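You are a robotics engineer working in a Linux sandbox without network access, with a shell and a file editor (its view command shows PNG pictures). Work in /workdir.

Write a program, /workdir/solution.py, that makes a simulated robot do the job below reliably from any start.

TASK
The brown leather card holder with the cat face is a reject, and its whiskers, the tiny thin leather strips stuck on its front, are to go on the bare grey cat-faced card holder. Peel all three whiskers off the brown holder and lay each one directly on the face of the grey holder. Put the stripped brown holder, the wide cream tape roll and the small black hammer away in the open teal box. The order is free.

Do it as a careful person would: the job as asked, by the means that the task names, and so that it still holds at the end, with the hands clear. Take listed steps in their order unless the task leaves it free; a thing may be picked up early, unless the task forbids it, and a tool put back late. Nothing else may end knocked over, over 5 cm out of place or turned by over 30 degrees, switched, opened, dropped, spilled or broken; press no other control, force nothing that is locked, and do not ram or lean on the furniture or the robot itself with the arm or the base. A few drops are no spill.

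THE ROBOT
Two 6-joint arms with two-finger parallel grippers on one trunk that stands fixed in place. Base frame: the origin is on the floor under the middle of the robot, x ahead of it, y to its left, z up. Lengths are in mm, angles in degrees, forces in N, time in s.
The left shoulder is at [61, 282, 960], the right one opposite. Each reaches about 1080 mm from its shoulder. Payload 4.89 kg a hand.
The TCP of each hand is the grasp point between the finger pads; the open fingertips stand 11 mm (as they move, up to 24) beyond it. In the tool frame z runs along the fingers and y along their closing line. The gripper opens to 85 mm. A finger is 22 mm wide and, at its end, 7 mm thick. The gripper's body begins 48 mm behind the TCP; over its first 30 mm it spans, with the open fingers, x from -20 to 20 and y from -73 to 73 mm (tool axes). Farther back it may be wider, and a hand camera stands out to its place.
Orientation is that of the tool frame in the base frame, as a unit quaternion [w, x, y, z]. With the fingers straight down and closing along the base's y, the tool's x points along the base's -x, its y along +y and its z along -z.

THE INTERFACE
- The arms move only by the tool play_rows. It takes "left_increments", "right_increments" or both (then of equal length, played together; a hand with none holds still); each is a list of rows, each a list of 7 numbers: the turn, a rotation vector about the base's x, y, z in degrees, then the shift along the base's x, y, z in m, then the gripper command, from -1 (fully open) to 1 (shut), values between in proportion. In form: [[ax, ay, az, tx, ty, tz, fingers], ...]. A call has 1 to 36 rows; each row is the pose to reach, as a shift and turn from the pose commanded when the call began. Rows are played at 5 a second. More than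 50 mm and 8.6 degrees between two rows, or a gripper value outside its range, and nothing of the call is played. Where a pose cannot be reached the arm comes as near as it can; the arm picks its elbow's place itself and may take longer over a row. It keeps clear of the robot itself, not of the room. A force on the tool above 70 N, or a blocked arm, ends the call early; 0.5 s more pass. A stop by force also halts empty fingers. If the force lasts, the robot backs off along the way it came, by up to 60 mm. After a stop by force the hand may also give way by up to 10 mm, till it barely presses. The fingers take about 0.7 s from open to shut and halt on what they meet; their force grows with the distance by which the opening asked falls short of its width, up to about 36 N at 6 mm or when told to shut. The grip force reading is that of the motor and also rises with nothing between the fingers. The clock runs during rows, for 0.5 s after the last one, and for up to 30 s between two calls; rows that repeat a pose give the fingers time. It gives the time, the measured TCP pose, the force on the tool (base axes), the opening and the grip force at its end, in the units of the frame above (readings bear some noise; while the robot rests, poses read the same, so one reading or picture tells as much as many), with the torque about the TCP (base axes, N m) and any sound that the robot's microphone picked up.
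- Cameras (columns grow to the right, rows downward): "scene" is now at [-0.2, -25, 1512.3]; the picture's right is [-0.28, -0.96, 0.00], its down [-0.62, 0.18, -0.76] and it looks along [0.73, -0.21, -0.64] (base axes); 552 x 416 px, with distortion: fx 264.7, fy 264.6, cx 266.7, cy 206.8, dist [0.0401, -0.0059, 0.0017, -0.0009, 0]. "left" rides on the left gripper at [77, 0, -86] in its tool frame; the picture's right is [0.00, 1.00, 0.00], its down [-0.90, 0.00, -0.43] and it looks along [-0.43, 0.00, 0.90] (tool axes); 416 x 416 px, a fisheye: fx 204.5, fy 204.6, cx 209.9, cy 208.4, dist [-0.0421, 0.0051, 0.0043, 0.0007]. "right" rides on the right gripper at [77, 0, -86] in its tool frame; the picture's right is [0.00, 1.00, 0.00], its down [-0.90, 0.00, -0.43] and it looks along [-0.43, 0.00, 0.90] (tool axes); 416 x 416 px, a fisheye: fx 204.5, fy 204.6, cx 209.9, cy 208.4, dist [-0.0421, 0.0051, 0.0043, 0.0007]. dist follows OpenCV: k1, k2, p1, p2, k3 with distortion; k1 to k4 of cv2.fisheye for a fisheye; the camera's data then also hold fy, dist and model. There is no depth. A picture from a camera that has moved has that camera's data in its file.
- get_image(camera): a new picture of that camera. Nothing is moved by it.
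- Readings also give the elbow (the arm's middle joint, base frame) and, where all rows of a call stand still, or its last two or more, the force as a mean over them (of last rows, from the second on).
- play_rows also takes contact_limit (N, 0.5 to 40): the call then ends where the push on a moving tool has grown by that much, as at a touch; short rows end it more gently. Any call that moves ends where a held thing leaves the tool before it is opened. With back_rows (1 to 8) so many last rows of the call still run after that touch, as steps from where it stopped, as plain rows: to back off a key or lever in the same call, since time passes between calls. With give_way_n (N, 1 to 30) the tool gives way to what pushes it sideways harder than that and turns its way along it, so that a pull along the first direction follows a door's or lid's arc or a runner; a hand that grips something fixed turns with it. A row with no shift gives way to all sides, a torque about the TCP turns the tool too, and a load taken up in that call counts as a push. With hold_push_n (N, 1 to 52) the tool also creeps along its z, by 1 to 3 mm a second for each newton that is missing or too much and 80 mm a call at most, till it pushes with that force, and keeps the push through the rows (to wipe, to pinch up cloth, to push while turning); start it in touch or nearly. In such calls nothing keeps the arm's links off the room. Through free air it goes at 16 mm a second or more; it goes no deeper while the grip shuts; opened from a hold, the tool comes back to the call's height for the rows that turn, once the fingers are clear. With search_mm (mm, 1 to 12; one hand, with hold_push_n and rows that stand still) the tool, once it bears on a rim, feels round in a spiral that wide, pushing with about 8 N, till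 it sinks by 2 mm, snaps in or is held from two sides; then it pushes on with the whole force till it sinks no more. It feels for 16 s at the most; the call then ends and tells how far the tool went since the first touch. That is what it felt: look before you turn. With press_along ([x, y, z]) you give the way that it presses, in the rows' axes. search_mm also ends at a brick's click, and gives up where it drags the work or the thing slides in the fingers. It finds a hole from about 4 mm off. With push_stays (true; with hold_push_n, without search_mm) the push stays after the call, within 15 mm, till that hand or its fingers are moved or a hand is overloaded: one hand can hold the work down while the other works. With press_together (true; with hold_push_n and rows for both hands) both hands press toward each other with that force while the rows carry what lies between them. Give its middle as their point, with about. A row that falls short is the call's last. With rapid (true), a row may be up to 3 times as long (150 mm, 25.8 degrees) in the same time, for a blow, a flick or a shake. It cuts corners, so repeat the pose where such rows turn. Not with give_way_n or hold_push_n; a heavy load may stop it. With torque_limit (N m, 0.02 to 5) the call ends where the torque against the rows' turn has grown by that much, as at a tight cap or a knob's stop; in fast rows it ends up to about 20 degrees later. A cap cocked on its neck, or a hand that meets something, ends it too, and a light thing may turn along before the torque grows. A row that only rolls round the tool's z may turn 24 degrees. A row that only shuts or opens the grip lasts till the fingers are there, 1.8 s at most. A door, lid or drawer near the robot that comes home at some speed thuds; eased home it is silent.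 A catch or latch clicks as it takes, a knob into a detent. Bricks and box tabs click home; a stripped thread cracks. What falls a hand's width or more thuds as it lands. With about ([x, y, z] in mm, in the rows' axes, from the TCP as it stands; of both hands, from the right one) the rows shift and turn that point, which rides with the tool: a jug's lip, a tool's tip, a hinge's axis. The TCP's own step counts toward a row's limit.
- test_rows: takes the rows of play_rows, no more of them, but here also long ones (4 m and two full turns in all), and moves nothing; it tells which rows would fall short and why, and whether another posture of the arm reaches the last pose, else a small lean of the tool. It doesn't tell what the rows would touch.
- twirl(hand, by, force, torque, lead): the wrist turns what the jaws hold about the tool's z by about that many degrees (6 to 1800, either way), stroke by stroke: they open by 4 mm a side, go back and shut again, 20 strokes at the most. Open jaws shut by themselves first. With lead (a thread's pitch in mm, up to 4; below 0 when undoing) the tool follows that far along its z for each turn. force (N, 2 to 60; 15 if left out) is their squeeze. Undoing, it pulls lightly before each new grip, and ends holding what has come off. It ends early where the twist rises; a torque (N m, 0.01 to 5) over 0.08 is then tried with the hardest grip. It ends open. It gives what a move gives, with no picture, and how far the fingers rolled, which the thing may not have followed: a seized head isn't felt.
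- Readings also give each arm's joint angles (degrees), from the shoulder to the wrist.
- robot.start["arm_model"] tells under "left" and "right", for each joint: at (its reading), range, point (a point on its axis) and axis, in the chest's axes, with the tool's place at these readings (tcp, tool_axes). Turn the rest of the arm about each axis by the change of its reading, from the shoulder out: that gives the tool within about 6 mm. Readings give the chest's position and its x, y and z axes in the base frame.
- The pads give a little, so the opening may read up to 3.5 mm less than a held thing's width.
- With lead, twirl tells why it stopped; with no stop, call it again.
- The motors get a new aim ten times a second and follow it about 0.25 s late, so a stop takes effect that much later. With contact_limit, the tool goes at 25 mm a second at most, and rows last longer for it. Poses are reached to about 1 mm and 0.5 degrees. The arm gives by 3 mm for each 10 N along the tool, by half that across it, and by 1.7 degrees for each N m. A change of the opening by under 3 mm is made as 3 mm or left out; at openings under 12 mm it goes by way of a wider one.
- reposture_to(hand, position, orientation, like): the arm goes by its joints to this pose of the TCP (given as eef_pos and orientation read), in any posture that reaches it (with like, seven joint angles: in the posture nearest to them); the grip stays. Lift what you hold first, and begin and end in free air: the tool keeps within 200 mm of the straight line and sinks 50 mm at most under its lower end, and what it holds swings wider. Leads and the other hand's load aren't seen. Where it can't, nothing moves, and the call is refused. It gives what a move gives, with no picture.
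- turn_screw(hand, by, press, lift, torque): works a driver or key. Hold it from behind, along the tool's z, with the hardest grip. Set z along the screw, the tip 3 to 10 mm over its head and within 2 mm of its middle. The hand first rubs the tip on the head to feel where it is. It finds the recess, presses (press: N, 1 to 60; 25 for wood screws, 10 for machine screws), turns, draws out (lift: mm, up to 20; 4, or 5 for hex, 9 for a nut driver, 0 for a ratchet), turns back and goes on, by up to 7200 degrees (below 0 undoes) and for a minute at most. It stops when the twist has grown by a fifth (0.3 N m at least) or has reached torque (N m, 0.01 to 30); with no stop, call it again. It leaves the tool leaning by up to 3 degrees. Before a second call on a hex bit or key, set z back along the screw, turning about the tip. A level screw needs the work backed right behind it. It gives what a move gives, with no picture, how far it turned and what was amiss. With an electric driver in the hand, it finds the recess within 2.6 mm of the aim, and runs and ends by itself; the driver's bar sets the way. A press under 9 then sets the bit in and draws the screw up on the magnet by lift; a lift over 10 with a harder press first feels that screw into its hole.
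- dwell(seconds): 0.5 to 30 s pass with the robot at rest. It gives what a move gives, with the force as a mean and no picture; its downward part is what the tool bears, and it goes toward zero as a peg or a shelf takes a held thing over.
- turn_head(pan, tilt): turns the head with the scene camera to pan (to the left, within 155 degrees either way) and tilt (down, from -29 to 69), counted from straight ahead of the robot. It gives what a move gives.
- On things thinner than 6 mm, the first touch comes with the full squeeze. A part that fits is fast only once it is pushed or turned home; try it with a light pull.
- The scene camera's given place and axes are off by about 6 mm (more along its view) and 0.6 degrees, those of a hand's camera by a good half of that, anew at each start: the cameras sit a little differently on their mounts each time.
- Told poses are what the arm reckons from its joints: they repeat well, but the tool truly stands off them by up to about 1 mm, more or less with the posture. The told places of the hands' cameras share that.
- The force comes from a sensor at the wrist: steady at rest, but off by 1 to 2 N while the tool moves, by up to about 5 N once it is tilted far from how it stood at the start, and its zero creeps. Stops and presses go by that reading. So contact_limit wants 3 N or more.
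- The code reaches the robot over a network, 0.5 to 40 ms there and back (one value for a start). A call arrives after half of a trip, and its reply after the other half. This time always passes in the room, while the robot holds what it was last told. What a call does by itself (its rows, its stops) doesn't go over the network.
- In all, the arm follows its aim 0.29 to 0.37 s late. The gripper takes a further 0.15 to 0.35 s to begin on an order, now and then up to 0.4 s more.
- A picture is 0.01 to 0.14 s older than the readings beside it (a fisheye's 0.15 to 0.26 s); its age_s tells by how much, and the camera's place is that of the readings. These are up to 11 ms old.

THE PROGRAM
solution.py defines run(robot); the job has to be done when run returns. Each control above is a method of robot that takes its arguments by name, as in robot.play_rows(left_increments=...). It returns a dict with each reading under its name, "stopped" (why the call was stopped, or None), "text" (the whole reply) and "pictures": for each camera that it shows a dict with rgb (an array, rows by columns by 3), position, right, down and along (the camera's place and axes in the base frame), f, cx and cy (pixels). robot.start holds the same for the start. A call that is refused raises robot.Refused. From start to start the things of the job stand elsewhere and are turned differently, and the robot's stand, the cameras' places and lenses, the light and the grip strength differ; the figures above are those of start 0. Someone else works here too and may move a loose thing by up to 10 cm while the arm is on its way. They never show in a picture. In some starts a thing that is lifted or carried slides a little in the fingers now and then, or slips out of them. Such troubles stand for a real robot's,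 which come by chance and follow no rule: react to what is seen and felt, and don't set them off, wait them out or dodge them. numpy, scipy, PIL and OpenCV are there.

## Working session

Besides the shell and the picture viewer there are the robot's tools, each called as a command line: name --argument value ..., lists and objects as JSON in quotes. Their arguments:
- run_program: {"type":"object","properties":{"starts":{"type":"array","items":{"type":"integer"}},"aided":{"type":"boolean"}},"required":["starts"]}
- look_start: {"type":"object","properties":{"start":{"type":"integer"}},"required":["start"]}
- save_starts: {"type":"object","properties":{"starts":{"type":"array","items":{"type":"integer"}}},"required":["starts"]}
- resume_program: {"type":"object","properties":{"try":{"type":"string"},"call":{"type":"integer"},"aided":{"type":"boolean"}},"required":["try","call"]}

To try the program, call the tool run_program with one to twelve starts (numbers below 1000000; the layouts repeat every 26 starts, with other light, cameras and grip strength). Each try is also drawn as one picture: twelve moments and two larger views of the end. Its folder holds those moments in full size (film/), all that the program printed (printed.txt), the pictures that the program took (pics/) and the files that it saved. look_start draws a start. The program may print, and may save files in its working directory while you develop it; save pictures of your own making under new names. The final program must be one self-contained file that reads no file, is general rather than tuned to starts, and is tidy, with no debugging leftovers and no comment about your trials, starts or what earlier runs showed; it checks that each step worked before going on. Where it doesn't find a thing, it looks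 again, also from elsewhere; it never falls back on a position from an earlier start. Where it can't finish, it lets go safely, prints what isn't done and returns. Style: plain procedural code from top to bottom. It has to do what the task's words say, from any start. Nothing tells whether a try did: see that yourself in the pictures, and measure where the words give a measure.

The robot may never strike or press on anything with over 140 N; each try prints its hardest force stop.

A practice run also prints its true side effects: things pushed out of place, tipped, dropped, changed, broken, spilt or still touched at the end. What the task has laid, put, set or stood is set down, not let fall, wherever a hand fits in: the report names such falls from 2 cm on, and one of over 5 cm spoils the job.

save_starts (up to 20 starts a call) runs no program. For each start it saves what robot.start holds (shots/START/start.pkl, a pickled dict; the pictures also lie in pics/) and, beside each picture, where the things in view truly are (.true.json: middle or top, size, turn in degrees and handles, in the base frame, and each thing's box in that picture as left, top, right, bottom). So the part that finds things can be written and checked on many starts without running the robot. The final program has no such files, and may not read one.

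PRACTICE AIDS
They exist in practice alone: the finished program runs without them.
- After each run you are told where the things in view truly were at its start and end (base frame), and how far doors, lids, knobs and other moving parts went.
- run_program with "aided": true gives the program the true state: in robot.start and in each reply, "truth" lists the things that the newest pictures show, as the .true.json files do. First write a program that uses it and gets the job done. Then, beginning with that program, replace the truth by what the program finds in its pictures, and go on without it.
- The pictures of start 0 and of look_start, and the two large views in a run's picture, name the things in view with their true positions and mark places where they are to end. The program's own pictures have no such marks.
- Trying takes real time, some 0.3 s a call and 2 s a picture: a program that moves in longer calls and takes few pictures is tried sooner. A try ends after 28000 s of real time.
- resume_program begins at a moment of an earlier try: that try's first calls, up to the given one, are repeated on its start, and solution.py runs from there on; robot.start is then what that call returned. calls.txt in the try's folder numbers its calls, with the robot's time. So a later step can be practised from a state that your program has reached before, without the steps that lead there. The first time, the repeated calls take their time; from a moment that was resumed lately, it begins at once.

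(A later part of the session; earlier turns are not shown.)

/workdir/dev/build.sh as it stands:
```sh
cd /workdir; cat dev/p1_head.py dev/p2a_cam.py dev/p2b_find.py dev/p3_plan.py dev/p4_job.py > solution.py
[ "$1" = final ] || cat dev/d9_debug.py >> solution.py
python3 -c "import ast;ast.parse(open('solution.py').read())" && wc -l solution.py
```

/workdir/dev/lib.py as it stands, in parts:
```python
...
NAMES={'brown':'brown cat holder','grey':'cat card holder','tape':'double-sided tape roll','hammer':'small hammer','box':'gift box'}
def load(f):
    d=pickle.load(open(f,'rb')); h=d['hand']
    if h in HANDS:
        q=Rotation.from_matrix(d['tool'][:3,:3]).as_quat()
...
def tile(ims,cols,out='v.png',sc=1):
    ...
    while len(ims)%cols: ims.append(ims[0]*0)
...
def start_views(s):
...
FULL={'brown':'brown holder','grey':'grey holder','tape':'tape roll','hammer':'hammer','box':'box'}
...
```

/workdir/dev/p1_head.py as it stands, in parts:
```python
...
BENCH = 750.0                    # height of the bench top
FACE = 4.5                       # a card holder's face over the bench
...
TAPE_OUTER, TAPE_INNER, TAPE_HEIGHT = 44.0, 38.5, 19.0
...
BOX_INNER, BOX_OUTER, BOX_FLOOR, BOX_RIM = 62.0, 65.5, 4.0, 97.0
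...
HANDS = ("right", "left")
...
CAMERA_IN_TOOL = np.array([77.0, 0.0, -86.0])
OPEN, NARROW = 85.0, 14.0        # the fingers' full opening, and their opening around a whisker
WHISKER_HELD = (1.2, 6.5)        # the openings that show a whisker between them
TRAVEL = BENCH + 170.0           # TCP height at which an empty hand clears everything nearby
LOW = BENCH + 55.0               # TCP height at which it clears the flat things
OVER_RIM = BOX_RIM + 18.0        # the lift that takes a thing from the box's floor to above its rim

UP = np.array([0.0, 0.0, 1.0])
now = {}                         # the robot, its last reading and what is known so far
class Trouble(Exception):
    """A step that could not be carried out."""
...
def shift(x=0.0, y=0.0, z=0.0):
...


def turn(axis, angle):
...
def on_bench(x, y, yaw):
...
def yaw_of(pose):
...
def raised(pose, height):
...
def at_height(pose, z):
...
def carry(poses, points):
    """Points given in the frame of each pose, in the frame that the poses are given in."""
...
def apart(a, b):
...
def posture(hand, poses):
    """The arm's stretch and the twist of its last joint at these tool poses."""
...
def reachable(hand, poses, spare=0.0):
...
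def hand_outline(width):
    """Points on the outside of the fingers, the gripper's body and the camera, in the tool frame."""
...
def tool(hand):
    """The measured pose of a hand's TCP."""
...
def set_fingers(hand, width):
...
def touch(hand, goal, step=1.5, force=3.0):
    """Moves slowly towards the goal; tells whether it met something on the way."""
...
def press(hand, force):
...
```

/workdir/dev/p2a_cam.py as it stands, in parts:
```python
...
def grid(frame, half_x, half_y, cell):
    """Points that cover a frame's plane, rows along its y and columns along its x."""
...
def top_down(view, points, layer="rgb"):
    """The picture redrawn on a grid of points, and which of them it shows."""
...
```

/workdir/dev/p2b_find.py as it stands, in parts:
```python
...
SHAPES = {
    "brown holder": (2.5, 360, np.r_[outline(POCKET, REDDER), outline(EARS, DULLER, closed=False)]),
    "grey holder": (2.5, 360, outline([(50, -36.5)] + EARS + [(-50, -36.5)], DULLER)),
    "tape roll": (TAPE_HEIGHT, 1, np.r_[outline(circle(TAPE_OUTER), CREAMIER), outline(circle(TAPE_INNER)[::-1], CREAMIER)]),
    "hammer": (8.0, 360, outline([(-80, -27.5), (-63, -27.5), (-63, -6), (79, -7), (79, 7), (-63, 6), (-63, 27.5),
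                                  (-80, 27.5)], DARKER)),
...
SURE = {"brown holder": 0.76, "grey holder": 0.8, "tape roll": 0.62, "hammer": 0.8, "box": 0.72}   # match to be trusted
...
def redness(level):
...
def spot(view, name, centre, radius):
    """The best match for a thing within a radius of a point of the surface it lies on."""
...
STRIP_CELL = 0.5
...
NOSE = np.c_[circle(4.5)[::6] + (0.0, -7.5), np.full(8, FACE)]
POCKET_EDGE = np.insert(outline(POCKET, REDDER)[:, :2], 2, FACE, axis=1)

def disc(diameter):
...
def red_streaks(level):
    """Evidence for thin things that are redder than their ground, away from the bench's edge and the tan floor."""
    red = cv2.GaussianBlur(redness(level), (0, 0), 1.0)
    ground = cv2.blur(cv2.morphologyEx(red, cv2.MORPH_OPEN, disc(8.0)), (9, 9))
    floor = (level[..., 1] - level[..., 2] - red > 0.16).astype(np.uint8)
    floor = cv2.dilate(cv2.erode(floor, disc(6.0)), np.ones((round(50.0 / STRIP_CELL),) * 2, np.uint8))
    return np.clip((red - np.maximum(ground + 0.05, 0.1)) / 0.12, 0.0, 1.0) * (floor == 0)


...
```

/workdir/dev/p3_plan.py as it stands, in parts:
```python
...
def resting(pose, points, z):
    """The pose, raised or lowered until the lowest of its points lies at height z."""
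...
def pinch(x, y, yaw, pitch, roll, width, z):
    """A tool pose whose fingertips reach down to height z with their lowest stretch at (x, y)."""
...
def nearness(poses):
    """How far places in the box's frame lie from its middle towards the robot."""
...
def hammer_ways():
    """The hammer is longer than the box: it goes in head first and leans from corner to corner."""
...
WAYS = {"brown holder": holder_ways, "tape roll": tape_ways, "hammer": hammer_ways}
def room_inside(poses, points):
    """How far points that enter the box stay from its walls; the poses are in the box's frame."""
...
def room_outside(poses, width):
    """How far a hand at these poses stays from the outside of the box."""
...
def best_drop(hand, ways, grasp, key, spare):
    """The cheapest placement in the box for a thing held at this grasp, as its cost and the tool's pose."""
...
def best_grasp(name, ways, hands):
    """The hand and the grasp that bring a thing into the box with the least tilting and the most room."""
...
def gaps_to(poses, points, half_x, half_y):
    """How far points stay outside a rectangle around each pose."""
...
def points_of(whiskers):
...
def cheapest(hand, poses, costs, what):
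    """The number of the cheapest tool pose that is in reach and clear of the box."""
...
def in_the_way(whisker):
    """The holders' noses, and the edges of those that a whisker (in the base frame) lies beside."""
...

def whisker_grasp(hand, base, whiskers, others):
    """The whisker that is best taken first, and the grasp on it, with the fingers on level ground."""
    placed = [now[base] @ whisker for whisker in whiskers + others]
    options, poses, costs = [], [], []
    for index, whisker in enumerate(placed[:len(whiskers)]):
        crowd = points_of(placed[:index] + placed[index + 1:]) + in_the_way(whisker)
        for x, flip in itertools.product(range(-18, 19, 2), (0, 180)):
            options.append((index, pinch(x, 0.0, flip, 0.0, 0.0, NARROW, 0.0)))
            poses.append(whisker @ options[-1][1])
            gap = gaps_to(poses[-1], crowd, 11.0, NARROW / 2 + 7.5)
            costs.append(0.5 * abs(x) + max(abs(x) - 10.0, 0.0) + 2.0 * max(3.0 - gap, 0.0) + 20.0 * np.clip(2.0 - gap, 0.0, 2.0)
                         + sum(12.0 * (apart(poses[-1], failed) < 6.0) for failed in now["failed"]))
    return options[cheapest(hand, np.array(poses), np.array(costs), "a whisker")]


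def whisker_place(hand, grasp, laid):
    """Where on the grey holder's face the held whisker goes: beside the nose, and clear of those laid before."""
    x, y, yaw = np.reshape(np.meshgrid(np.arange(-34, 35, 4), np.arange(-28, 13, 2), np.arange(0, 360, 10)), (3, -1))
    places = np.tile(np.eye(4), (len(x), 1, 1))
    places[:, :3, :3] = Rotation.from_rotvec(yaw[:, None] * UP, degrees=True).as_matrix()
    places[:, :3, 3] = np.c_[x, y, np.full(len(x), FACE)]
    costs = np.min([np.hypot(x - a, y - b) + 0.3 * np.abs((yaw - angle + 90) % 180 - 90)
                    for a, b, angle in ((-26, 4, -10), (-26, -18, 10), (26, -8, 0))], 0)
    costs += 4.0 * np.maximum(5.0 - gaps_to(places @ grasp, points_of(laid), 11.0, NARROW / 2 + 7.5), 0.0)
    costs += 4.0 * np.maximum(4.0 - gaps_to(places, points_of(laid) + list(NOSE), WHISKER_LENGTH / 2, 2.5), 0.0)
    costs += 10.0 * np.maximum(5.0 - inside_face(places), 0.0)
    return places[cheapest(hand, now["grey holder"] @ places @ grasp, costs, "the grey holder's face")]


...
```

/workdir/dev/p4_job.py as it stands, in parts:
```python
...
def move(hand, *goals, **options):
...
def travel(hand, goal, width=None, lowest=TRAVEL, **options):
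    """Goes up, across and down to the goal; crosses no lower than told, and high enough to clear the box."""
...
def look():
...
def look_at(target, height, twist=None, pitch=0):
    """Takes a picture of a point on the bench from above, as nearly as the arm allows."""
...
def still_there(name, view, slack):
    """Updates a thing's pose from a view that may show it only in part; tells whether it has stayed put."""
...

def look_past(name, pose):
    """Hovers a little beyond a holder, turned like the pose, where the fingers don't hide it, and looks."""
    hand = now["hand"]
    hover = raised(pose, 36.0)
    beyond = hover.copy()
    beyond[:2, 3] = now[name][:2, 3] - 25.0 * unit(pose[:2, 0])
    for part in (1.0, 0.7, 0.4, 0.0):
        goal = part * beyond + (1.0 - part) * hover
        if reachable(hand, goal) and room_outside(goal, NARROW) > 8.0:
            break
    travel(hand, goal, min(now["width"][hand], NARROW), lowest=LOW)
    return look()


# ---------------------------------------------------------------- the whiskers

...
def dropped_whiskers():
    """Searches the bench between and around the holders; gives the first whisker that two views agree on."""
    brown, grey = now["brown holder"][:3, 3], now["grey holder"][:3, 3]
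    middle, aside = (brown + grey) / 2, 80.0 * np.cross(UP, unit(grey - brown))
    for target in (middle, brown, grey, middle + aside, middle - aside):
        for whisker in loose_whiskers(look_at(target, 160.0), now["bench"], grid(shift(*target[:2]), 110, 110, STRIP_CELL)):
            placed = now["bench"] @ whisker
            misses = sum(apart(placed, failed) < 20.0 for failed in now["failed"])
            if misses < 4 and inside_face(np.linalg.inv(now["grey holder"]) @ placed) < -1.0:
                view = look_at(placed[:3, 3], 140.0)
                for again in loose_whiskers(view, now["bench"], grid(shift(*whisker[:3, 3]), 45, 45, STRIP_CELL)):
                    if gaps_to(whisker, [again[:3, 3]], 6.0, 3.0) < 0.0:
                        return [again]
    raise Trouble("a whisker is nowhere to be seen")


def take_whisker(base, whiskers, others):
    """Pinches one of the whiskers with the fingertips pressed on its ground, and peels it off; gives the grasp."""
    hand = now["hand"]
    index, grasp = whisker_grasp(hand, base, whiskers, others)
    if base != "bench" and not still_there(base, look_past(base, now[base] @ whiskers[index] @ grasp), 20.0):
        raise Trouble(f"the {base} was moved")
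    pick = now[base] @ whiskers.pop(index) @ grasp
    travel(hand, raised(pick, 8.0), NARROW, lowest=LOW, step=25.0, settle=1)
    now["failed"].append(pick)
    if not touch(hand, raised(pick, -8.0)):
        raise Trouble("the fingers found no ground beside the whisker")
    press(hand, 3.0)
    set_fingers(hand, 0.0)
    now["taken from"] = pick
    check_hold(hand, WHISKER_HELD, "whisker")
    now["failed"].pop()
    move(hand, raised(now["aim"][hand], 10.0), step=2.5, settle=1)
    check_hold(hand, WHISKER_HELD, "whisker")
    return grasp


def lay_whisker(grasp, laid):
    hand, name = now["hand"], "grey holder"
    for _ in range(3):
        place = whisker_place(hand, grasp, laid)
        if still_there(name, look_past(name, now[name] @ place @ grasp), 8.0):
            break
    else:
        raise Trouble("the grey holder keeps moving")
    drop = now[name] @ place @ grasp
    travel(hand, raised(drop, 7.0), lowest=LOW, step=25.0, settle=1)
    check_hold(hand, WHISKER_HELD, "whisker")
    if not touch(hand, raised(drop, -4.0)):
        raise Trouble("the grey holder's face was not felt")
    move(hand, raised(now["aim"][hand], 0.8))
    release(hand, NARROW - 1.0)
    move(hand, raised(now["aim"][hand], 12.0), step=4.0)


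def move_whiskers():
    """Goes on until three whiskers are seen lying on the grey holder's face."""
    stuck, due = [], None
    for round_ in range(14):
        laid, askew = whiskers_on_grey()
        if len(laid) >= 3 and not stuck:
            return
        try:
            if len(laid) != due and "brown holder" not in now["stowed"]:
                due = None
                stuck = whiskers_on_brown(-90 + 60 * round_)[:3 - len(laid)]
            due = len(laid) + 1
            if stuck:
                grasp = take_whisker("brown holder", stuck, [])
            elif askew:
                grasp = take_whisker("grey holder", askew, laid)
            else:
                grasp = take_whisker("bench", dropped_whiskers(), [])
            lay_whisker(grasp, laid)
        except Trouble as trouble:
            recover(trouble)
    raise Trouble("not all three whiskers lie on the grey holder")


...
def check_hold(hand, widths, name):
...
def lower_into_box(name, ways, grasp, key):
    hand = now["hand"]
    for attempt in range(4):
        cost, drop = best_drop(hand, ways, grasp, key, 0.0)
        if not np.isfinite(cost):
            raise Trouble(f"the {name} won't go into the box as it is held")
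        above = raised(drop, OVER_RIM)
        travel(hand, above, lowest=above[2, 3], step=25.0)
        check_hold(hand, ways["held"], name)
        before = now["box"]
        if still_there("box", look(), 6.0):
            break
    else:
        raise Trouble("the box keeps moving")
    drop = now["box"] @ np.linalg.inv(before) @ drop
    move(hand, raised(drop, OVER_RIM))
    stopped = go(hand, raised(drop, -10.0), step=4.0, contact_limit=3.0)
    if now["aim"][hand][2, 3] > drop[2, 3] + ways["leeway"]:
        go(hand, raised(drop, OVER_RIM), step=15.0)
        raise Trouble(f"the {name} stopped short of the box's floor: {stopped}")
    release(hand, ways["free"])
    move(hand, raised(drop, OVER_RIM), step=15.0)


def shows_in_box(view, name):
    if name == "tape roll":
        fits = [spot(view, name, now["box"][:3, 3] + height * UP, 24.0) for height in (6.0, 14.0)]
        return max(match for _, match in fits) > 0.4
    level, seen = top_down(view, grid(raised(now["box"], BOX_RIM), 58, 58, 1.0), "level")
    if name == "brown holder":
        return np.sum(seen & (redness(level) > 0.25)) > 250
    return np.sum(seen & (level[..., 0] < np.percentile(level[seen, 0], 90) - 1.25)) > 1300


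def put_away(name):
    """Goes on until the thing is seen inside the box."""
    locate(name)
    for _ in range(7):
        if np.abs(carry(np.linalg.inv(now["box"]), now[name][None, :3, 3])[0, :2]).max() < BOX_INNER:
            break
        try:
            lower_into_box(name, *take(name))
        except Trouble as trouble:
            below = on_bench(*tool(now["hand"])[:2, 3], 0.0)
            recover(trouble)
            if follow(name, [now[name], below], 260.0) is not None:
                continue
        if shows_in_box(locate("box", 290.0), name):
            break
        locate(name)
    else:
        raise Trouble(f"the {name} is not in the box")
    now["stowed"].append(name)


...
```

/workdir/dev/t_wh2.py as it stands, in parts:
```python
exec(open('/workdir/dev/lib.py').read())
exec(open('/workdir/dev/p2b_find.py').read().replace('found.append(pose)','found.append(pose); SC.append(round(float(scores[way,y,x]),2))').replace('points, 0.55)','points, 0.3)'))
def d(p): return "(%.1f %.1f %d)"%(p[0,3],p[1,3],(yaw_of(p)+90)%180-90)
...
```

```bash
cd /workdir; python3 dev/show.py 012_start13 396 420 'small' | cut -c1-210 | head -24
cat > dev/t_inbox.py <<'E'
exec(open('/workdir/dev/lib.py').read())
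def band(v,b):
    best=0
    for yaw in range(0,180,6):
        P=grid(turn('z',yaw)@shift(z=BOX_RIM),84,60,2.0)
        level,seen=top_down(v,carry(b,P),'level')
        red=cv2.blur(level[...,0],(1,3))
        lighter=np.minimum(np.roll(red,6,0),np.roll(red,-6,0))-red
        ev=np.tanh(lighter/0.25)*seen*(np.abs(P[...,:2]).max(-1)<BOX_INNER)
        best=max(best,cv2.blur(ev.astype(np.float32),(50,1),borderType=cv2.BORDER_CONSTANT).max())
    return best
res={}
for f in sorted(sum([glob.glob(f'runs/{a}/*put_away-locate*.pkl') for a in sys.argv[1:]],[])):
    d=pickle.load(open(f,'rb')); b=[on_bench(*t.get('centre',t.get('top'))[:2],t['yaw']) for t in d['truth'] if t['name']=='gift box']
    if not b: continue
    b=b[0]; e=np.array(d['pic']['position'])
    if np.linalg.norm(e[:2]-b[:2,3])>110 or not 1030<e[2]<1160: continue
    v=load(f); now['mount']=d['now']['mount']; now['box']=b
    ins=[t['name'][:2] for t in d['truth'] if t['name'] in NAMES.values() and t['name']!='gift box' and np.linalg.norm(np.array(t.get('centre',t.get('top'))[:2])-b[:2,3])<60]
    res.setdefault(('hammer','sm' in ins),[]).append(band(v,b))
    level, seen = top_down(v, grid(raised(b, BOX_RIM), 58, 58, 1.0), "level")
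    res.setdefault(('holder','br' in ins),[]).append(np.sum(seen & (redness(level) > 0.25)))
    if 'sm' not in ins: res.setdefault(('tape','do' in ins),[]).append(max(spot(v, 'tape roll', b[:3, 3] + height * UP, 24.0)[1] for height in (6.0, 14.0)))
for k in sorted(res): a=np.sort(res[k]); print(k,len(a),a[:4],a[-4:])
E
timeout 500 python3 dev/t_inbox.py '01[02]_start*'
```

```text
 397.0 LOOK 46_put_away-follow smh(846 -121 758 y17)
 397.0   spot hammer (846.3 -121.3 750.0 y16) 0.95
 397.0   spot hammer (846.2 -121.2 750.0 y16) 0.95
 399.8 LOOK 47_put_away-follow smh(846 -121 758 y17)
 399.8   spot hammer (846.2 -121.2 750.0 y17) 0.96
 399.8 TROUBLE neither arm can bring the hammer into the box
 401.4 r recover/recover 1  [819.3 -136.7 923.7] goal [819.2 -136.8 924.0] tilt 0 F [0.3 -0.6 -0.4] T [0.07 0.03 -0.01] w 84.7
 402.8 LOOK 48_put_away-follow smh(846 -121 758 y17)
 402.8   spot hammer (846.2 -121.2 750.0 y17) 0.95
 405.8 LOOK 49_s-whiskers_on_grey-locate-follow smh(846 -121 758 y17)
 405.8   spot grey holder (685.5 21.6 750.0 y-59) 0.94
 405.8   strips ['(29.2 -8.2 4.5 y-175)', '(-19.3 3.8 4.5 y173)', '(-19.4 -16.8 4.5 y-179)']
('hammer', False) 20 [0.56 0.57 0.57 0.58] [0.71 0.72 0.74 0.79]
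('hammer', True) 13 [0.66 0.69 0.72 0.73] [0.8  0.84 0.85 0.88]
('holder', False) 5 [0 0 0 0] [0 0 0 0]
('holder', True) 28 [ 61 419 421 522] [2425 2461 2508 2554]
('tape', False) 7 [0.14 0.14 0.15 0.15] [0.15 0.15 0.16 0.16]
('tape', True) 13 [0.48 0.5  0.51 0.53] [0.85 0.87 0.88 0.89]
```

```bash
cd /workdir; sed -i 's/max(-1)<BOX_INNER)/max(-1)<55)/' dev/t_inbox.py; timeout 500 python3 dev/t_inbox.py '01[02]_start*' | grep hammer
python3 - <<'E'
exec(open('dev/lib.py').read())
d=pickle.load(open(glob.glob('runs/012_start13/47_*')[0],'rb')); now.update(d['now']); now.update(failed=[],hand='right')
ways=hammer_ways(); body=hand_outline(ways['wide']); n=[0]*4
for hand,(grasp,cost,key) in itertools.product(HANDS,ways['grasps']):
    pick=now['hammer']@grasp
    if not (reachable(hand, pick, 6.0) and reachable(hand, at_height(pick, TRAVEL), 6.0)): continue
    n[0]+=1
    if carry(pick, body)[body[:, 2] < -30.0, 2].min() < BENCH + 22.0: continue
    n[1]+=1
    if room_outside(pick, ways["wide"]) < 8.0: continue
    n[2]+=1
    n[3]+=np.isfinite(best_drop(hand,ways,grasp,key,6.0)[0])
print(n, np.linalg.inv(now['box'])@now['hammer'], now['box'][:3,3])
E
```

```text
('hammer', False) 20 [0.49 0.5  0.52 0.56] [0.72 0.75 0.77 0.79]
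('hammer', True) 13 [0.66 0.69 0.72 0.73] [0.78 0.78 0.8  0.85]
[82, 82, 82, np.int64(1)] [[   0.9     0.43    0.   -126.89]
 [  -0.43    0.9     0.   -190.12]
 [   0.      0.      1.      0.  ]
 [   0.      0.      0.      1.  ]] [835.23  55.86 750.  ]
```

```bash
cd /workdir; python3 - <<'E'
exec(open('dev/lib.py').read())
d=pickle.load(open(glob.glob('runs/012_start13/47_*')[0],'rb')); now.update(d['now']); now.update(failed=[],hand='right')
ways=hammer_ways(); body=hand_outline(ways['wide'])
places=np.array([p for p,_,_ in ways['places']])
print(room_inside(places,ways['body'])[:8])
for hand in HANDS:
  for (grasp,cost,key),par in zip(ways['grasps'],itertools.product((-20, -5, 10, 25), (0, 180), range(-40, 41, 10), (-12, 0, 12))):
    pick=now['hammer']@grasp
    if not (reachable(hand, pick, 6.0) and reachable(hand, at_height(pick, TRAVEL), 6.0)) or par[3] or par[0] not in(10,25): continue
    drops=now['box']@places@grasp
    good=reachable(hand,drops,6.0)&reachable(hand,raised(drops,OVER_RIM),6.0)
    room=room_inside(places@grasp,hand_outline(ways['free']))
    print(hand,par,good.sum(),room[good].max().round(1) if good.any() else None,room.max().round(1), 'pick stretch %.0f'%posture(hand,pick)[0])
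E
```

```text
[-4.27 -5.28  5.15  0.81  8.83  7.76  8.35 14.  ]
right (10, 0, 0, 0) 16 -16.5 -16.5 pick stretch 758
right (10, 0, 10, 0) 16 -22.0 -22.0 pick stretch 716
right (10, 0, 20, 0) 16 -34.2 -34.2 pick stretch 676
right (10, 0, 30, 0) 16 -43.7 -43.7 pick stretch 640
right (10, 0, 40, 0) 14 -39.4 -39.4 pick stretch 613
right (25, 0, 0, 0) 16 -7.9 -7.9 pick stretch 773
right (25, 0, 10, 0) 16 -13.3 -13.3 pick stretch 731
right (25, 0, 20, 0) 16 -25.6 -25.6 pick stretch 691
right (25, 0, 30, 0) 16 -35.0 -35.0 pick stretch 655
right (25, 0, 40, 0) 14 -31.2 -31.2 pick stretch 628
```

```bash
cd /workdir; cat > dev/t_cover.py <<'E'
exec(open('/workdir/dev/lib.py').read())
import pickle
if not os.path.exists('dev/layouts.pk'):
    L={}
    for s in range(26): L[s]=start_views(s)[1]
    pickle.dump(L,open('dev/layouts.pk','wb'))
L=pickle.load(open('dev/layouts.pk','rb'))
clutter=lambda pose:0.0
k=sys.argv[1]; name=FULL[k]; N=int(sys.argv[2]); rng=np.random.default_rng(1); bad=[]; n=0; t=time.time(); costs=[]
for s,T in L.items():
    if 'box' not in T: T['box']=T['brown']@np.linalg.inv(L[7]['brown'])@L[7]['box']
    if k not in T: continue
    for i in range(N):
        now.update(failed=[],hand='right'); now['box']=T['box']; now[name]=T[k]
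        if i:
            a=rng.uniform(0,6.28); r=rng.uniform(40,100); who=name if i%3 else 'box'
            now[who]=shift(r*np.cos(a),r*np.sin(a))@now[who]@turn('z',rng.uniform(-15,15))
        ways=WAYS[name]()
        if np.abs(carry(np.linalg.inv(now['box'])@now[name],ways['body'])[:,:2]).max(1).min()<BOX_OUTER+10: continue
        n+=1
        try:
            hand,grasp,key=best_grasp(name,ways,HANDS); costs.append((best_drop(hand,ways,grasp,key,6.0)[0],grasp[0,3]))
        except Trouble: bad.append((s,i,who if i else '',np.round(now[name][:2,3]).tolist(),round(yaw_of(now[name])),np.round(now['box'][:2,3]).tolist()))
print(name,n,'bad',len(bad),'%.2fs each'%((time.time()-t)/n)); print(np.percentile(costs,[10,50,90,100],axis=0).T)
for b in bad[:14]: print(b)
E
(timeout 500 python3 dev/t_cover.py hammer 7 > /tmp/c1 &  timeout 500 python3 dev/t_cover.py brown 7 > /tmp/c2; timeout 200 python3 dev/t_cover.py tape 4 >> /tmp/c2; wait); cat /tmp/c1 /tmp/c2
```

```text
hammer 174 bad 10 0.42s each
[[ 87.08  96.58 104.96 114.22]
 [-13.82  -9.62  24.66  26.8 ]]
(11, 1, 'hammer', [1000.0, -176.0], -66, [909.0, -11.0])
(11, 5, 'hammer', [1050.0, -170.0], -67, [909.0, -11.0])
(13, 1, 'hammer', [960.0, -190.0], 24, [838.0, 60.0])
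(13, 2, 'hammer', [930.0, -245.0], 5, [838.0, 60.0])
(17, 1, 'hammer', [884.0, -150.0], 5, [802.0, 95.0])
(20, 2, 'hammer', [1076.0, -374.0], -152, [979.0, -11.0])
(20, 3, 'box', [1040.0, -286.0], -157, [1014.0, 45.0])
(20, 5, 'hammer', [1058.0, -227.0], -156, [979.0, -11.0])
(22, 6, 'box', [927.0, -145.0], -124, [945.0, 127.0])
(23, 1, 'hammer', [975.0, -228.0], -16, [909.0, -11.0])
brown holder 182 bad 0 0.49s each
[[ 63.3   64.43  76.28  96.35]
 [-43.07 -43.07 -37.47  37.47]]
tape roll 80 bad 1 1.61s each
[[ 13.68  13.72  24.78  34.26]
 [-35.72 -35.72  -0.    35.94]]
(20, 3, 'box', [879.0, 108.0], -45, [1035.0, -12.0])
```

```bash
cd /workdir; cat > dev/ed.py <<'E'
def sub(f,a,b):
    f='/workdir/dev/'+f; s=open(f).read(); assert s.count(a)==1,(f,a,s.count(a)); open(f,'w').write(s.replace(a,b))
def between(f,a,b,new):
    f='/workdir/dev/'+f; s=open(f).read(); i=s.index(a); j=s.index(b,i) if b else len(s); open(f,'w').write(s[:i]+new+s[j:])
P1,P2A,P2B,P3,P4,D9='p1_head.py','p2a_cam.py','p2b_find.py','p3_plan.py','p4_job.py','d9_debug.py'
E
python3 - <<'E'
exec(open('dev/ed.py').read())
between(P3,'    for x, flip, pitch, roll in','    return dict(body=body, grasps=grasps, places=places, wide=38','''    for x, flip, pitch, roll in itertools.product((-20, -5, 10, 25, 40), (0, 180), range(-40, 41, 10), range(-24, 25, 12)):
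        grasp = pinch(x, 0.0, flip, pitch, roll, 14.0, 1.0)
        grasps.append((grasp, 0.5 * (x + 20) + 30.0 * (x > 25) + 0.5 * abs(pitch) + 2.0 * abs(roll), 0))
    for corner, slope, gap, roll in itertools.product(range(45, 360, 90), (35, 40, 45, 52, 60), (40, 46, 54), (-20, 0, 20)):
        head = turn("z", corner) @ shift(gap - BOX_INNER * 2 ** 0.5)
        place = head @ turn("y", -slope) @ turn("x", roll) @ shift(half - radius, 0.0, -radius)
        cost = slope + max(gap, 46) + 0.15 * nearness(head) + 1.5 * abs(roll)
        places.append((resting(place, body, BOX_FLOOR), cost, 0))
''')
E
timeout 560 python3 dev/t_cover.py hammer 7
```

```text
hammer 174 bad 3 1.58s each
[[ 87.09  96.79 105.88 145.83]
 [-13.82  -9.62  24.66  38.2 ]]
(11, 5, 'hammer', [1050.0, -170.0], -67, [909.0, -11.0])
(13, 2, 'hammer', [930.0, -245.0], 5, [838.0, 60.0])
(20, 3, 'box', [1040.0, -286.0], -157, [1014.0, 45.0])
```

```bash
cd /workdir; cat > dev/t_band.py <<'E'
exec(open('/workdir/dev/lib.py').read())
D=[]
for f in sorted(sum([glob.glob(f'runs/{a}/*put_away-locate*.pkl') for a in sys.argv[1:]],[])):
    d=pickle.load(open(f,'rb')); b=[on_bench(*t.get('centre',t.get('top'))[:2],t['yaw']) for t in d['truth'] or [] if t['name']=='gift box']
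    if not b: continue
    b=b[0]; e=np.array(d['pic']['position'])
    if np.linalg.norm(e[:2]-b[:2,3])>110 or not 1030<e[2]<1160: continue
    v=load(f); now['mount']=d['now']['mount']
    ins=[t['name'][:2] for t in d['truth'] if t['name'] in NAMES.values() and t['name']!='gift box' and np.linalg.norm(np.array(t.get('centre',t.get('top'))[:2])-b[:2,3])<60]
    D.append((v,dict(now['mount']),b,'sm' in ins))
def band(v,b,off,L,dark):
    best=0
    lv,sn=top_down(v,grid(raised(b,BOX_RIM),55,55,2.0),'level'); top=np.percentile(lv[sn].mean(-1),90)
    for yaw in range(0,180,6):
        P=grid(turn('z',yaw)@shift(z=BOX_RIM),84,60,2.0)
        level,seen=top_down(v,carry(b,P),'level')
        red=cv2.blur(level[...,0],(1,3))
        lighter=np.minimum(np.roll(red,6,0),np.roll(red,-6,0))-red
        ev=np.clip((lighter-off)/0.2,0,1)*seen*(np.abs(P[...,:2]).max(-1)<55)*(red<top-dark)*(redness(level)<0.2)
        best=max(best,cv2.blur(ev.astype(np.float32),(L//2,1),borderType=cv2.BORDER_CONSTANT).max())
    return best
for off,L,dark in ((0.1,100,0.8),(0.2,100,0.8),(0.3,100,0.8),(0.2,120,0.9),(0.1,120,1.0),(0.3,120,0.7)):
    r={0:[],1:[]}
    for v,m,b,h in D: now['mount']=m; r[h].append(band(v,b,off,L,dark))
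    print(off,L,dark,np.sort(r[0])[-4:],np.sort(r[1])[:5])
E
timeout 500 python3 dev/t_band.py '01[02]_start*'
```

```text
0.1 100 0.8 [0.67 0.67 0.68 0.73] [0.64 0.67 0.7  0.72 0.73]
0.2 100 0.8 [0.53 0.64 0.66 0.67] [0.56 0.56 0.58 0.58 0.59]
0.3 100 0.8 [0.45 0.58 0.61 0.64] [0.43 0.43 0.45 0.46 0.46]
0.2 120 0.9 [0.43 0.53 0.55 0.56] [0.46 0.47 0.52 0.53 0.53]
0.1 120 1.0 [0.55 0.55 0.57 0.58] [0.55 0.6  0.64 0.64 0.66]
0.3 120 0.7 [0.4  0.48 0.51 0.53] [0.36 0.38 0.38 0.41 0.41]
```

```bash
cd /workdir; cat >> dev/t_band.py <<'E'
R=[]
for v,m,b,h in D: now['mount']=m; R.append((band(v,b,0.2,100,0.8),h,bgr(top_down(v,grid(raised(b,BOX_RIM),68,68,0.7))[0]),v['file'][14:22]))
ims=[]
for sc,h,im,f in sorted([r for r in R if not r[1]],key=lambda r:-r[0])[:6]+sorted([r for r in R if r[1]],key=lambda r:r[0])[:6]:
    cv2.putText(im,'%s %.2f'%(f,sc),(3,14),0,0.45,(0,0,255),1); ims.append(im)
tile(ims,6,sc=1.2)
E
sed -i 's/^for off,L,dark in (.*/for off,L,dark in ():/' dev/t_band.py; timeout 500 python3 dev/t_band.py '01[02]_start*'
```

```text
(no output)
```

View /workdir/v.png

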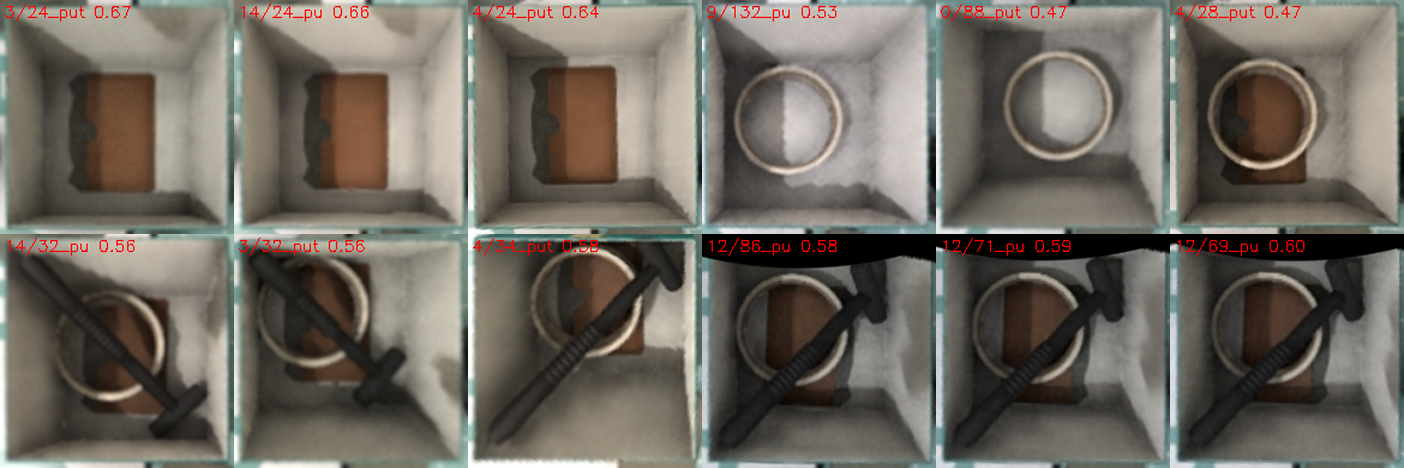

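```bash
cd /workdir; python3 - <<'E'
s=open('dev/t_band.py').read(); s=s[:s.index('def band')]+'''
def run_dark(v,b,L,bl):
    lv,sn=top_down(v,grid(raised(b,BOX_RIM),55,55,2.0),'level'); top=np.percentile(lv[sn][:,0],90); best=9
    for yaw in range(0,180,4):
        P=grid(turn('z',yaw)@shift(z=BOX_RIM),84,40,2.0)
        level,seen=top_down(v,carry(b,P),'level')
        red=np.where(seen&(np.abs(P[...,:2]).max(-1)<59),level[...,0],top)
        best=min(best,cv2.dilate(cv2.blur(red,(bl,2)),np.ones((1,L//2),np.uint8)).min())
    return top-best
def run_rel(v,b,L,bl):
    lv,sn=top_down(v,grid(raised(b,BOX_RIM),55,55,2.0),'level'); top=np.percentile(lv[sn][:,0],90); best=-9
    for yaw in range(0,180,4):
        P=grid(turn('z',yaw)@shift(z=BOX_RIM),84,50,2.0)
        level,seen=top_down(v,carry(b,P),'level')
        red=np.where(seen&(np.abs(P[...,:2]).max(-1)<59),level[...,0],top)
        core=cv2.dilate(cv2.blur(red,(bl,2)),np.ones((1,L//2),np.uint8)); side=cv2.blur(level[...,0],(L//2,2))
        best=max(best,(np.minimum(np.roll(side,6,0),np.roll(side,-6,0))-core).max())
    return best
for fn in (run_dark,run_rel):
  for L,bl in ((90,3),(100,3),(110,3),(100,6)):
    r={0:[],1:[]}
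    for v,m,b,h in D: now['mount']=m; r[h].append(fn(v,b,L,bl))
    print(fn.__name__,L,bl,np.sort(r[0])[-4:],np.sort(r[1])[:5])
'''
open('dev/t_band.py','w').write(s)
E
timeout 500 python3 dev/t_band.py '01[02]_start*'
```

```text
run_dark 90 3 [0.92 0.94 0.96 0.97] [1.14 1.15 1.15 1.17 1.17]
run_dark 100 3 [0.8  0.85 0.86 0.86] [1.14 1.15 1.15 1.15 1.17]
run_dark 110 3 [0.68 0.75 0.76 0.76] [1.14 1.15 1.15 1.15 1.15]
run_dark 100 6 [0.85 0.86 0.86 0.88] [1.16 1.17 1.17 1.17 1.23]
run_rel 90 3 [0.31 0.33 0.33 0.42] [0.39 0.43 0.46 0.47 0.47]
run_rel 100 3 [0.25 0.26 0.28 0.36] [0.37 0.39 0.42 0.44 0.45]
run_rel 110 3 [0.19 0.2  0.2  0.2 ] [0.32 0.32 0.41 0.43 0.43]
run_rel 100 6 [0.24 0.25 0.29 0.32] [0.38 0.39 0.46 0.48 0.48]
```

```bash
cd /workdir; python3 - <<'E'
exec(open('dev/ed.py').read())
sub(P2B,'''    floor = (level[..., 1] - level[..., 2] - red > 0.16).astype(np.uint8)
''','''    floor = (level[..., 1] - level[..., 2] > np.maximum(red + 0.12, 0.27)).astype(np.uint8)
''')
sub(P2B,"np.ones((round(50.0 / STRIP_CELL),) * 2, np.uint8))","disc(44.0))")
sub(P2B,"POCKET_EDGE =","LIP = np.array([(x, 19.0, FACE) for x in range(-32, 33, 4)])       # where the pocket's mouth bulges\nPOCKET_EDGE =")
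between(P3,'def whisker_grasp','def whisker_place','''def whisker_grasp(hand, base, whiskers, others):
    """The whisker that is best taken first, and the grasp on it, with the fingers on level ground.

    A whisker is curved and rolls out of pads that span all of it, so it is taken by one half.
    """
    placed = [now[base] @ whisker for whisker in whiskers + others]
    options, poses, costs = [], [], []
    for index, whisker in enumerate(placed[:len(whiskers)]):
        crowd = points_of(placed[:index] + placed[index + 1:]) + in_the_way(whisker)
        for x, flip in itertools.product(range(-18, 19), (0, 180)):
            options.append((index, pinch(x, 0.0, flip, 0.0, 0.0, NARROW, 0.0)))
            poses.append(whisker @ options[-1][1])
            gap, lip = (gaps_to(poses[-1], points, *FOOTPRINT) for points in (crowd, carry(now[base], LIP)))
            costs.append(0.12 * (abs(x) - 9.0) ** 2 + 2.0 * max(3.0 - gap, 0.0) + 20.0 * np.clip(2.0 - gap, 0.0, 2.0)
                         + max(4.0 - lip, 0.0) + sum(12.0 * (apart(poses[-1], failed) < 6.0) for failed in now["failed"]))
    return options[cheapest(hand, np.array(poses), np.array(costs), "a whisker")]


''')
sub(P3,"points_of(laid), 11.0, NARROW / 2 + 7.5)","points_of(laid), *FOOTPRINT)")
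sub(P1,"WHISKER_HELD =","FOOTPRINT = (11.0, 14.5)         # half the length and width that the fingertips then take up\nWHISKER_HELD =")
between(P4,'def look_past','# ---------------------------------------------------------------- the whiskers','''def look_past(name, hover, **options):
    """Goes near a pose that hovers over a thing, but to where the fingers don't hide the thing, and looks."""
    hand = now["hand"]
    middle = now[name][:3, 3] + SHAPES[name][0] * UP
    poses = np.array([shift(x, y) @ hover for x in range(-150, 151, 10) for y in range(-150, 151, 10)])
    x, y, z = (carry(np.linalg.inv(poses), middle[None])[:, 0] - CAMERA_IN_TOOL).T
    hidden = np.maximum(np.degrees(np.arctan2(-x, z)) - 19.0, 0.0) + np.maximum(np.degrees(np.arctan2(np.abs(y), z)) - 15.0, 0.0)
    costs = hidden + 0.05 * np.linalg.norm(poses[:, :2, 3] - hover[:2, 3], axis=1)
    travel(hand, poses[cheapest(hand, poses, costs, "the " + name)], min(now["width"][hand], NARROW), **options)
    return look()


''')
sub(P4,'''    if base != "bench" and not still_there(base, look_past(base, now[base] @ whiskers[index] @ grasp), 20.0):
''','''    hover = raised(now[base] @ whiskers[index] @ grasp, HOVER)
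    if base != "bench" and not still_there(base, look_past(base, hover, lowest=LOW), 20.0):
''')
sub(P4,'''look_past(name, now[name] @ place @ grasp), 8.0)''','''look_past(name, raised(now[name] @ place @ grasp, HOVER), lowest=LOW), 8.0)''')
sub(P1,"OVER_RIM =","HOVER = 36.0                     # height of the fingertips over a holder for a last look\nOVER_RIM =")
sub(P4,'''    if not touch(hand, raised(pick, -8.0)):
        raise Trouble("the fingers found no ground beside the whisker")
    press(hand, 3.0)
    set_fingers(hand, 0.0)
''','''    if not touch(hand, raised(pick, -8.0)) or tool(hand)[2, 3] > pick[2, 3] + 2.5:
        raise Trouble("the fingers found no level ground beside the whisker")
    for width in (8.0, 0.0):
        press(hand, 3.5)
        set_fingers(hand, width)
''')
sub(P4,'''                view = look_at(placed[:3, 3], 140.0)
''','''                view = look_at(placed[:3, 3], 140.0)
                roll, match = spot(view, "tape roll", placed[:3, 3], 60.0)
                if match > 0.7 * SURE["tape roll"] and abs(apart(roll, placed) - TAPE_INNER) < 14.0:
                    continue
''')
sub(P4,'''        travel(hand, above, lowest=above[2, 3], step=25.0)
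        check_hold(hand, ways["held"], name)
        before = now["box"]
        if still_there("box", look(), 6.0):
            break
''','''        before = now["box"]
        if still_there("box", look_past("box", above, lowest=above[2, 3], step=25.0), 6.0):
            break
''')
sub(P4,'''    move(hand, raised(drop, OVER_RIM))
    stopped''','''    move(hand, raised(drop, OVER_RIM), step=25.0, settle=1)
    check_hold(hand, ways["held"], name)
    stopped''')
sub(P4,"for attempt in range(4):","for _ in range(4):")
between(P4,'    return np.sum(seen & (level[..., 0] <','def put_away','''    pale, runs = np.percentile(level[seen, 0], 90), []
    for yaw in range(0, 180, 4):
        points = grid(turn("z", yaw) @ shift(z=BOX_RIM), 84, 40, 2.0)
        level, seen = top_down(view, carry(now["box"], points), "level")
        red = np.where(seen & (np.abs(points[..., :2]).max(-1) < 59.0), level[..., 0], pale)
        runs.append(cv2.dilate(cv2.blur(red, (3, 2)), np.ones((1, 55), np.uint8)).min())
    return min(runs) < pale - 0.95


''')
sub(P4,'''def shows_in_box(view, name):
''','''def shows_in_box(view, name):
    """The roll shows as a pale ring, the holder as a brown patch and the hammer as a long, unbroken dark line."""
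''')
sub(P4,'''    stuck, due = [], None
''','''    stuck, due, searches = [], None, 0
''')
sub(P4,'''            else:
                grasp = take_whisker("bench", dropped_whiskers(), [])
''','''            else:
                searches += 1
                dropped = dropped_whiskers(searches)
                if not dropped and searches >= 3:
                    break
                grasp = take_whisker("bench", dropped, [])
''')
E
grep -n "travel(hand, poses\[cheapest" dev/p4_job.py; sed -n '/^def dropped_whiskers/,/^def take_whisker/p' dev/p4_job.py
```

```text
154:    travel(hand, poses[cheapest(hand, poses, costs, "the " + name)], min(now["width"][hand], NARROW), **options)
def dropped_whiskers():
    """Searches the bench between and around the holders; gives the first whisker that two views agree on."""
    brown, grey = now["brown holder"][:3, 3], now["grey holder"][:3, 3]
    middle, aside = (brown + grey) / 2, 80.0 * np.cross(UP, unit(grey - brown))
    for target in (middle, brown, grey, middle + aside, middle - aside):
        for whisker in loose_whiskers(look_at(target, 160.0), now["bench"], grid(shift(*target[:2]), 110, 110, STRIP_CELL)):
            placed = now["bench"] @ whisker
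            misses = sum(apart(placed, failed) < 20.0 for failed in now["failed"])
            if misses < 4 and inside_face(np.linalg.inv(now["grey holder"]) @ placed) < -1.0:
                view = look_at(placed[:3, 3], 140.0)
                roll, match = spot(view, "tape roll", placed[:3, 3], 60.0)
                if match > 0.7 * SURE["tape roll"] and abs(apart(roll, placed) - TAPE_INNER) < 14.0:
                    continue
                for again in loose_whiskers(view, now["bench"], grid(shift(*whisker[:3, 3]), 45, 45, STRIP_CELL)):
                    if gaps_to(whisker, [again[:3, 3]], 6.0, 3.0) < 0.0:
                        return [again]
    raise Trouble("a whisker is nowhere to be seen")


def take_whisker(base, whiskers, others):
```

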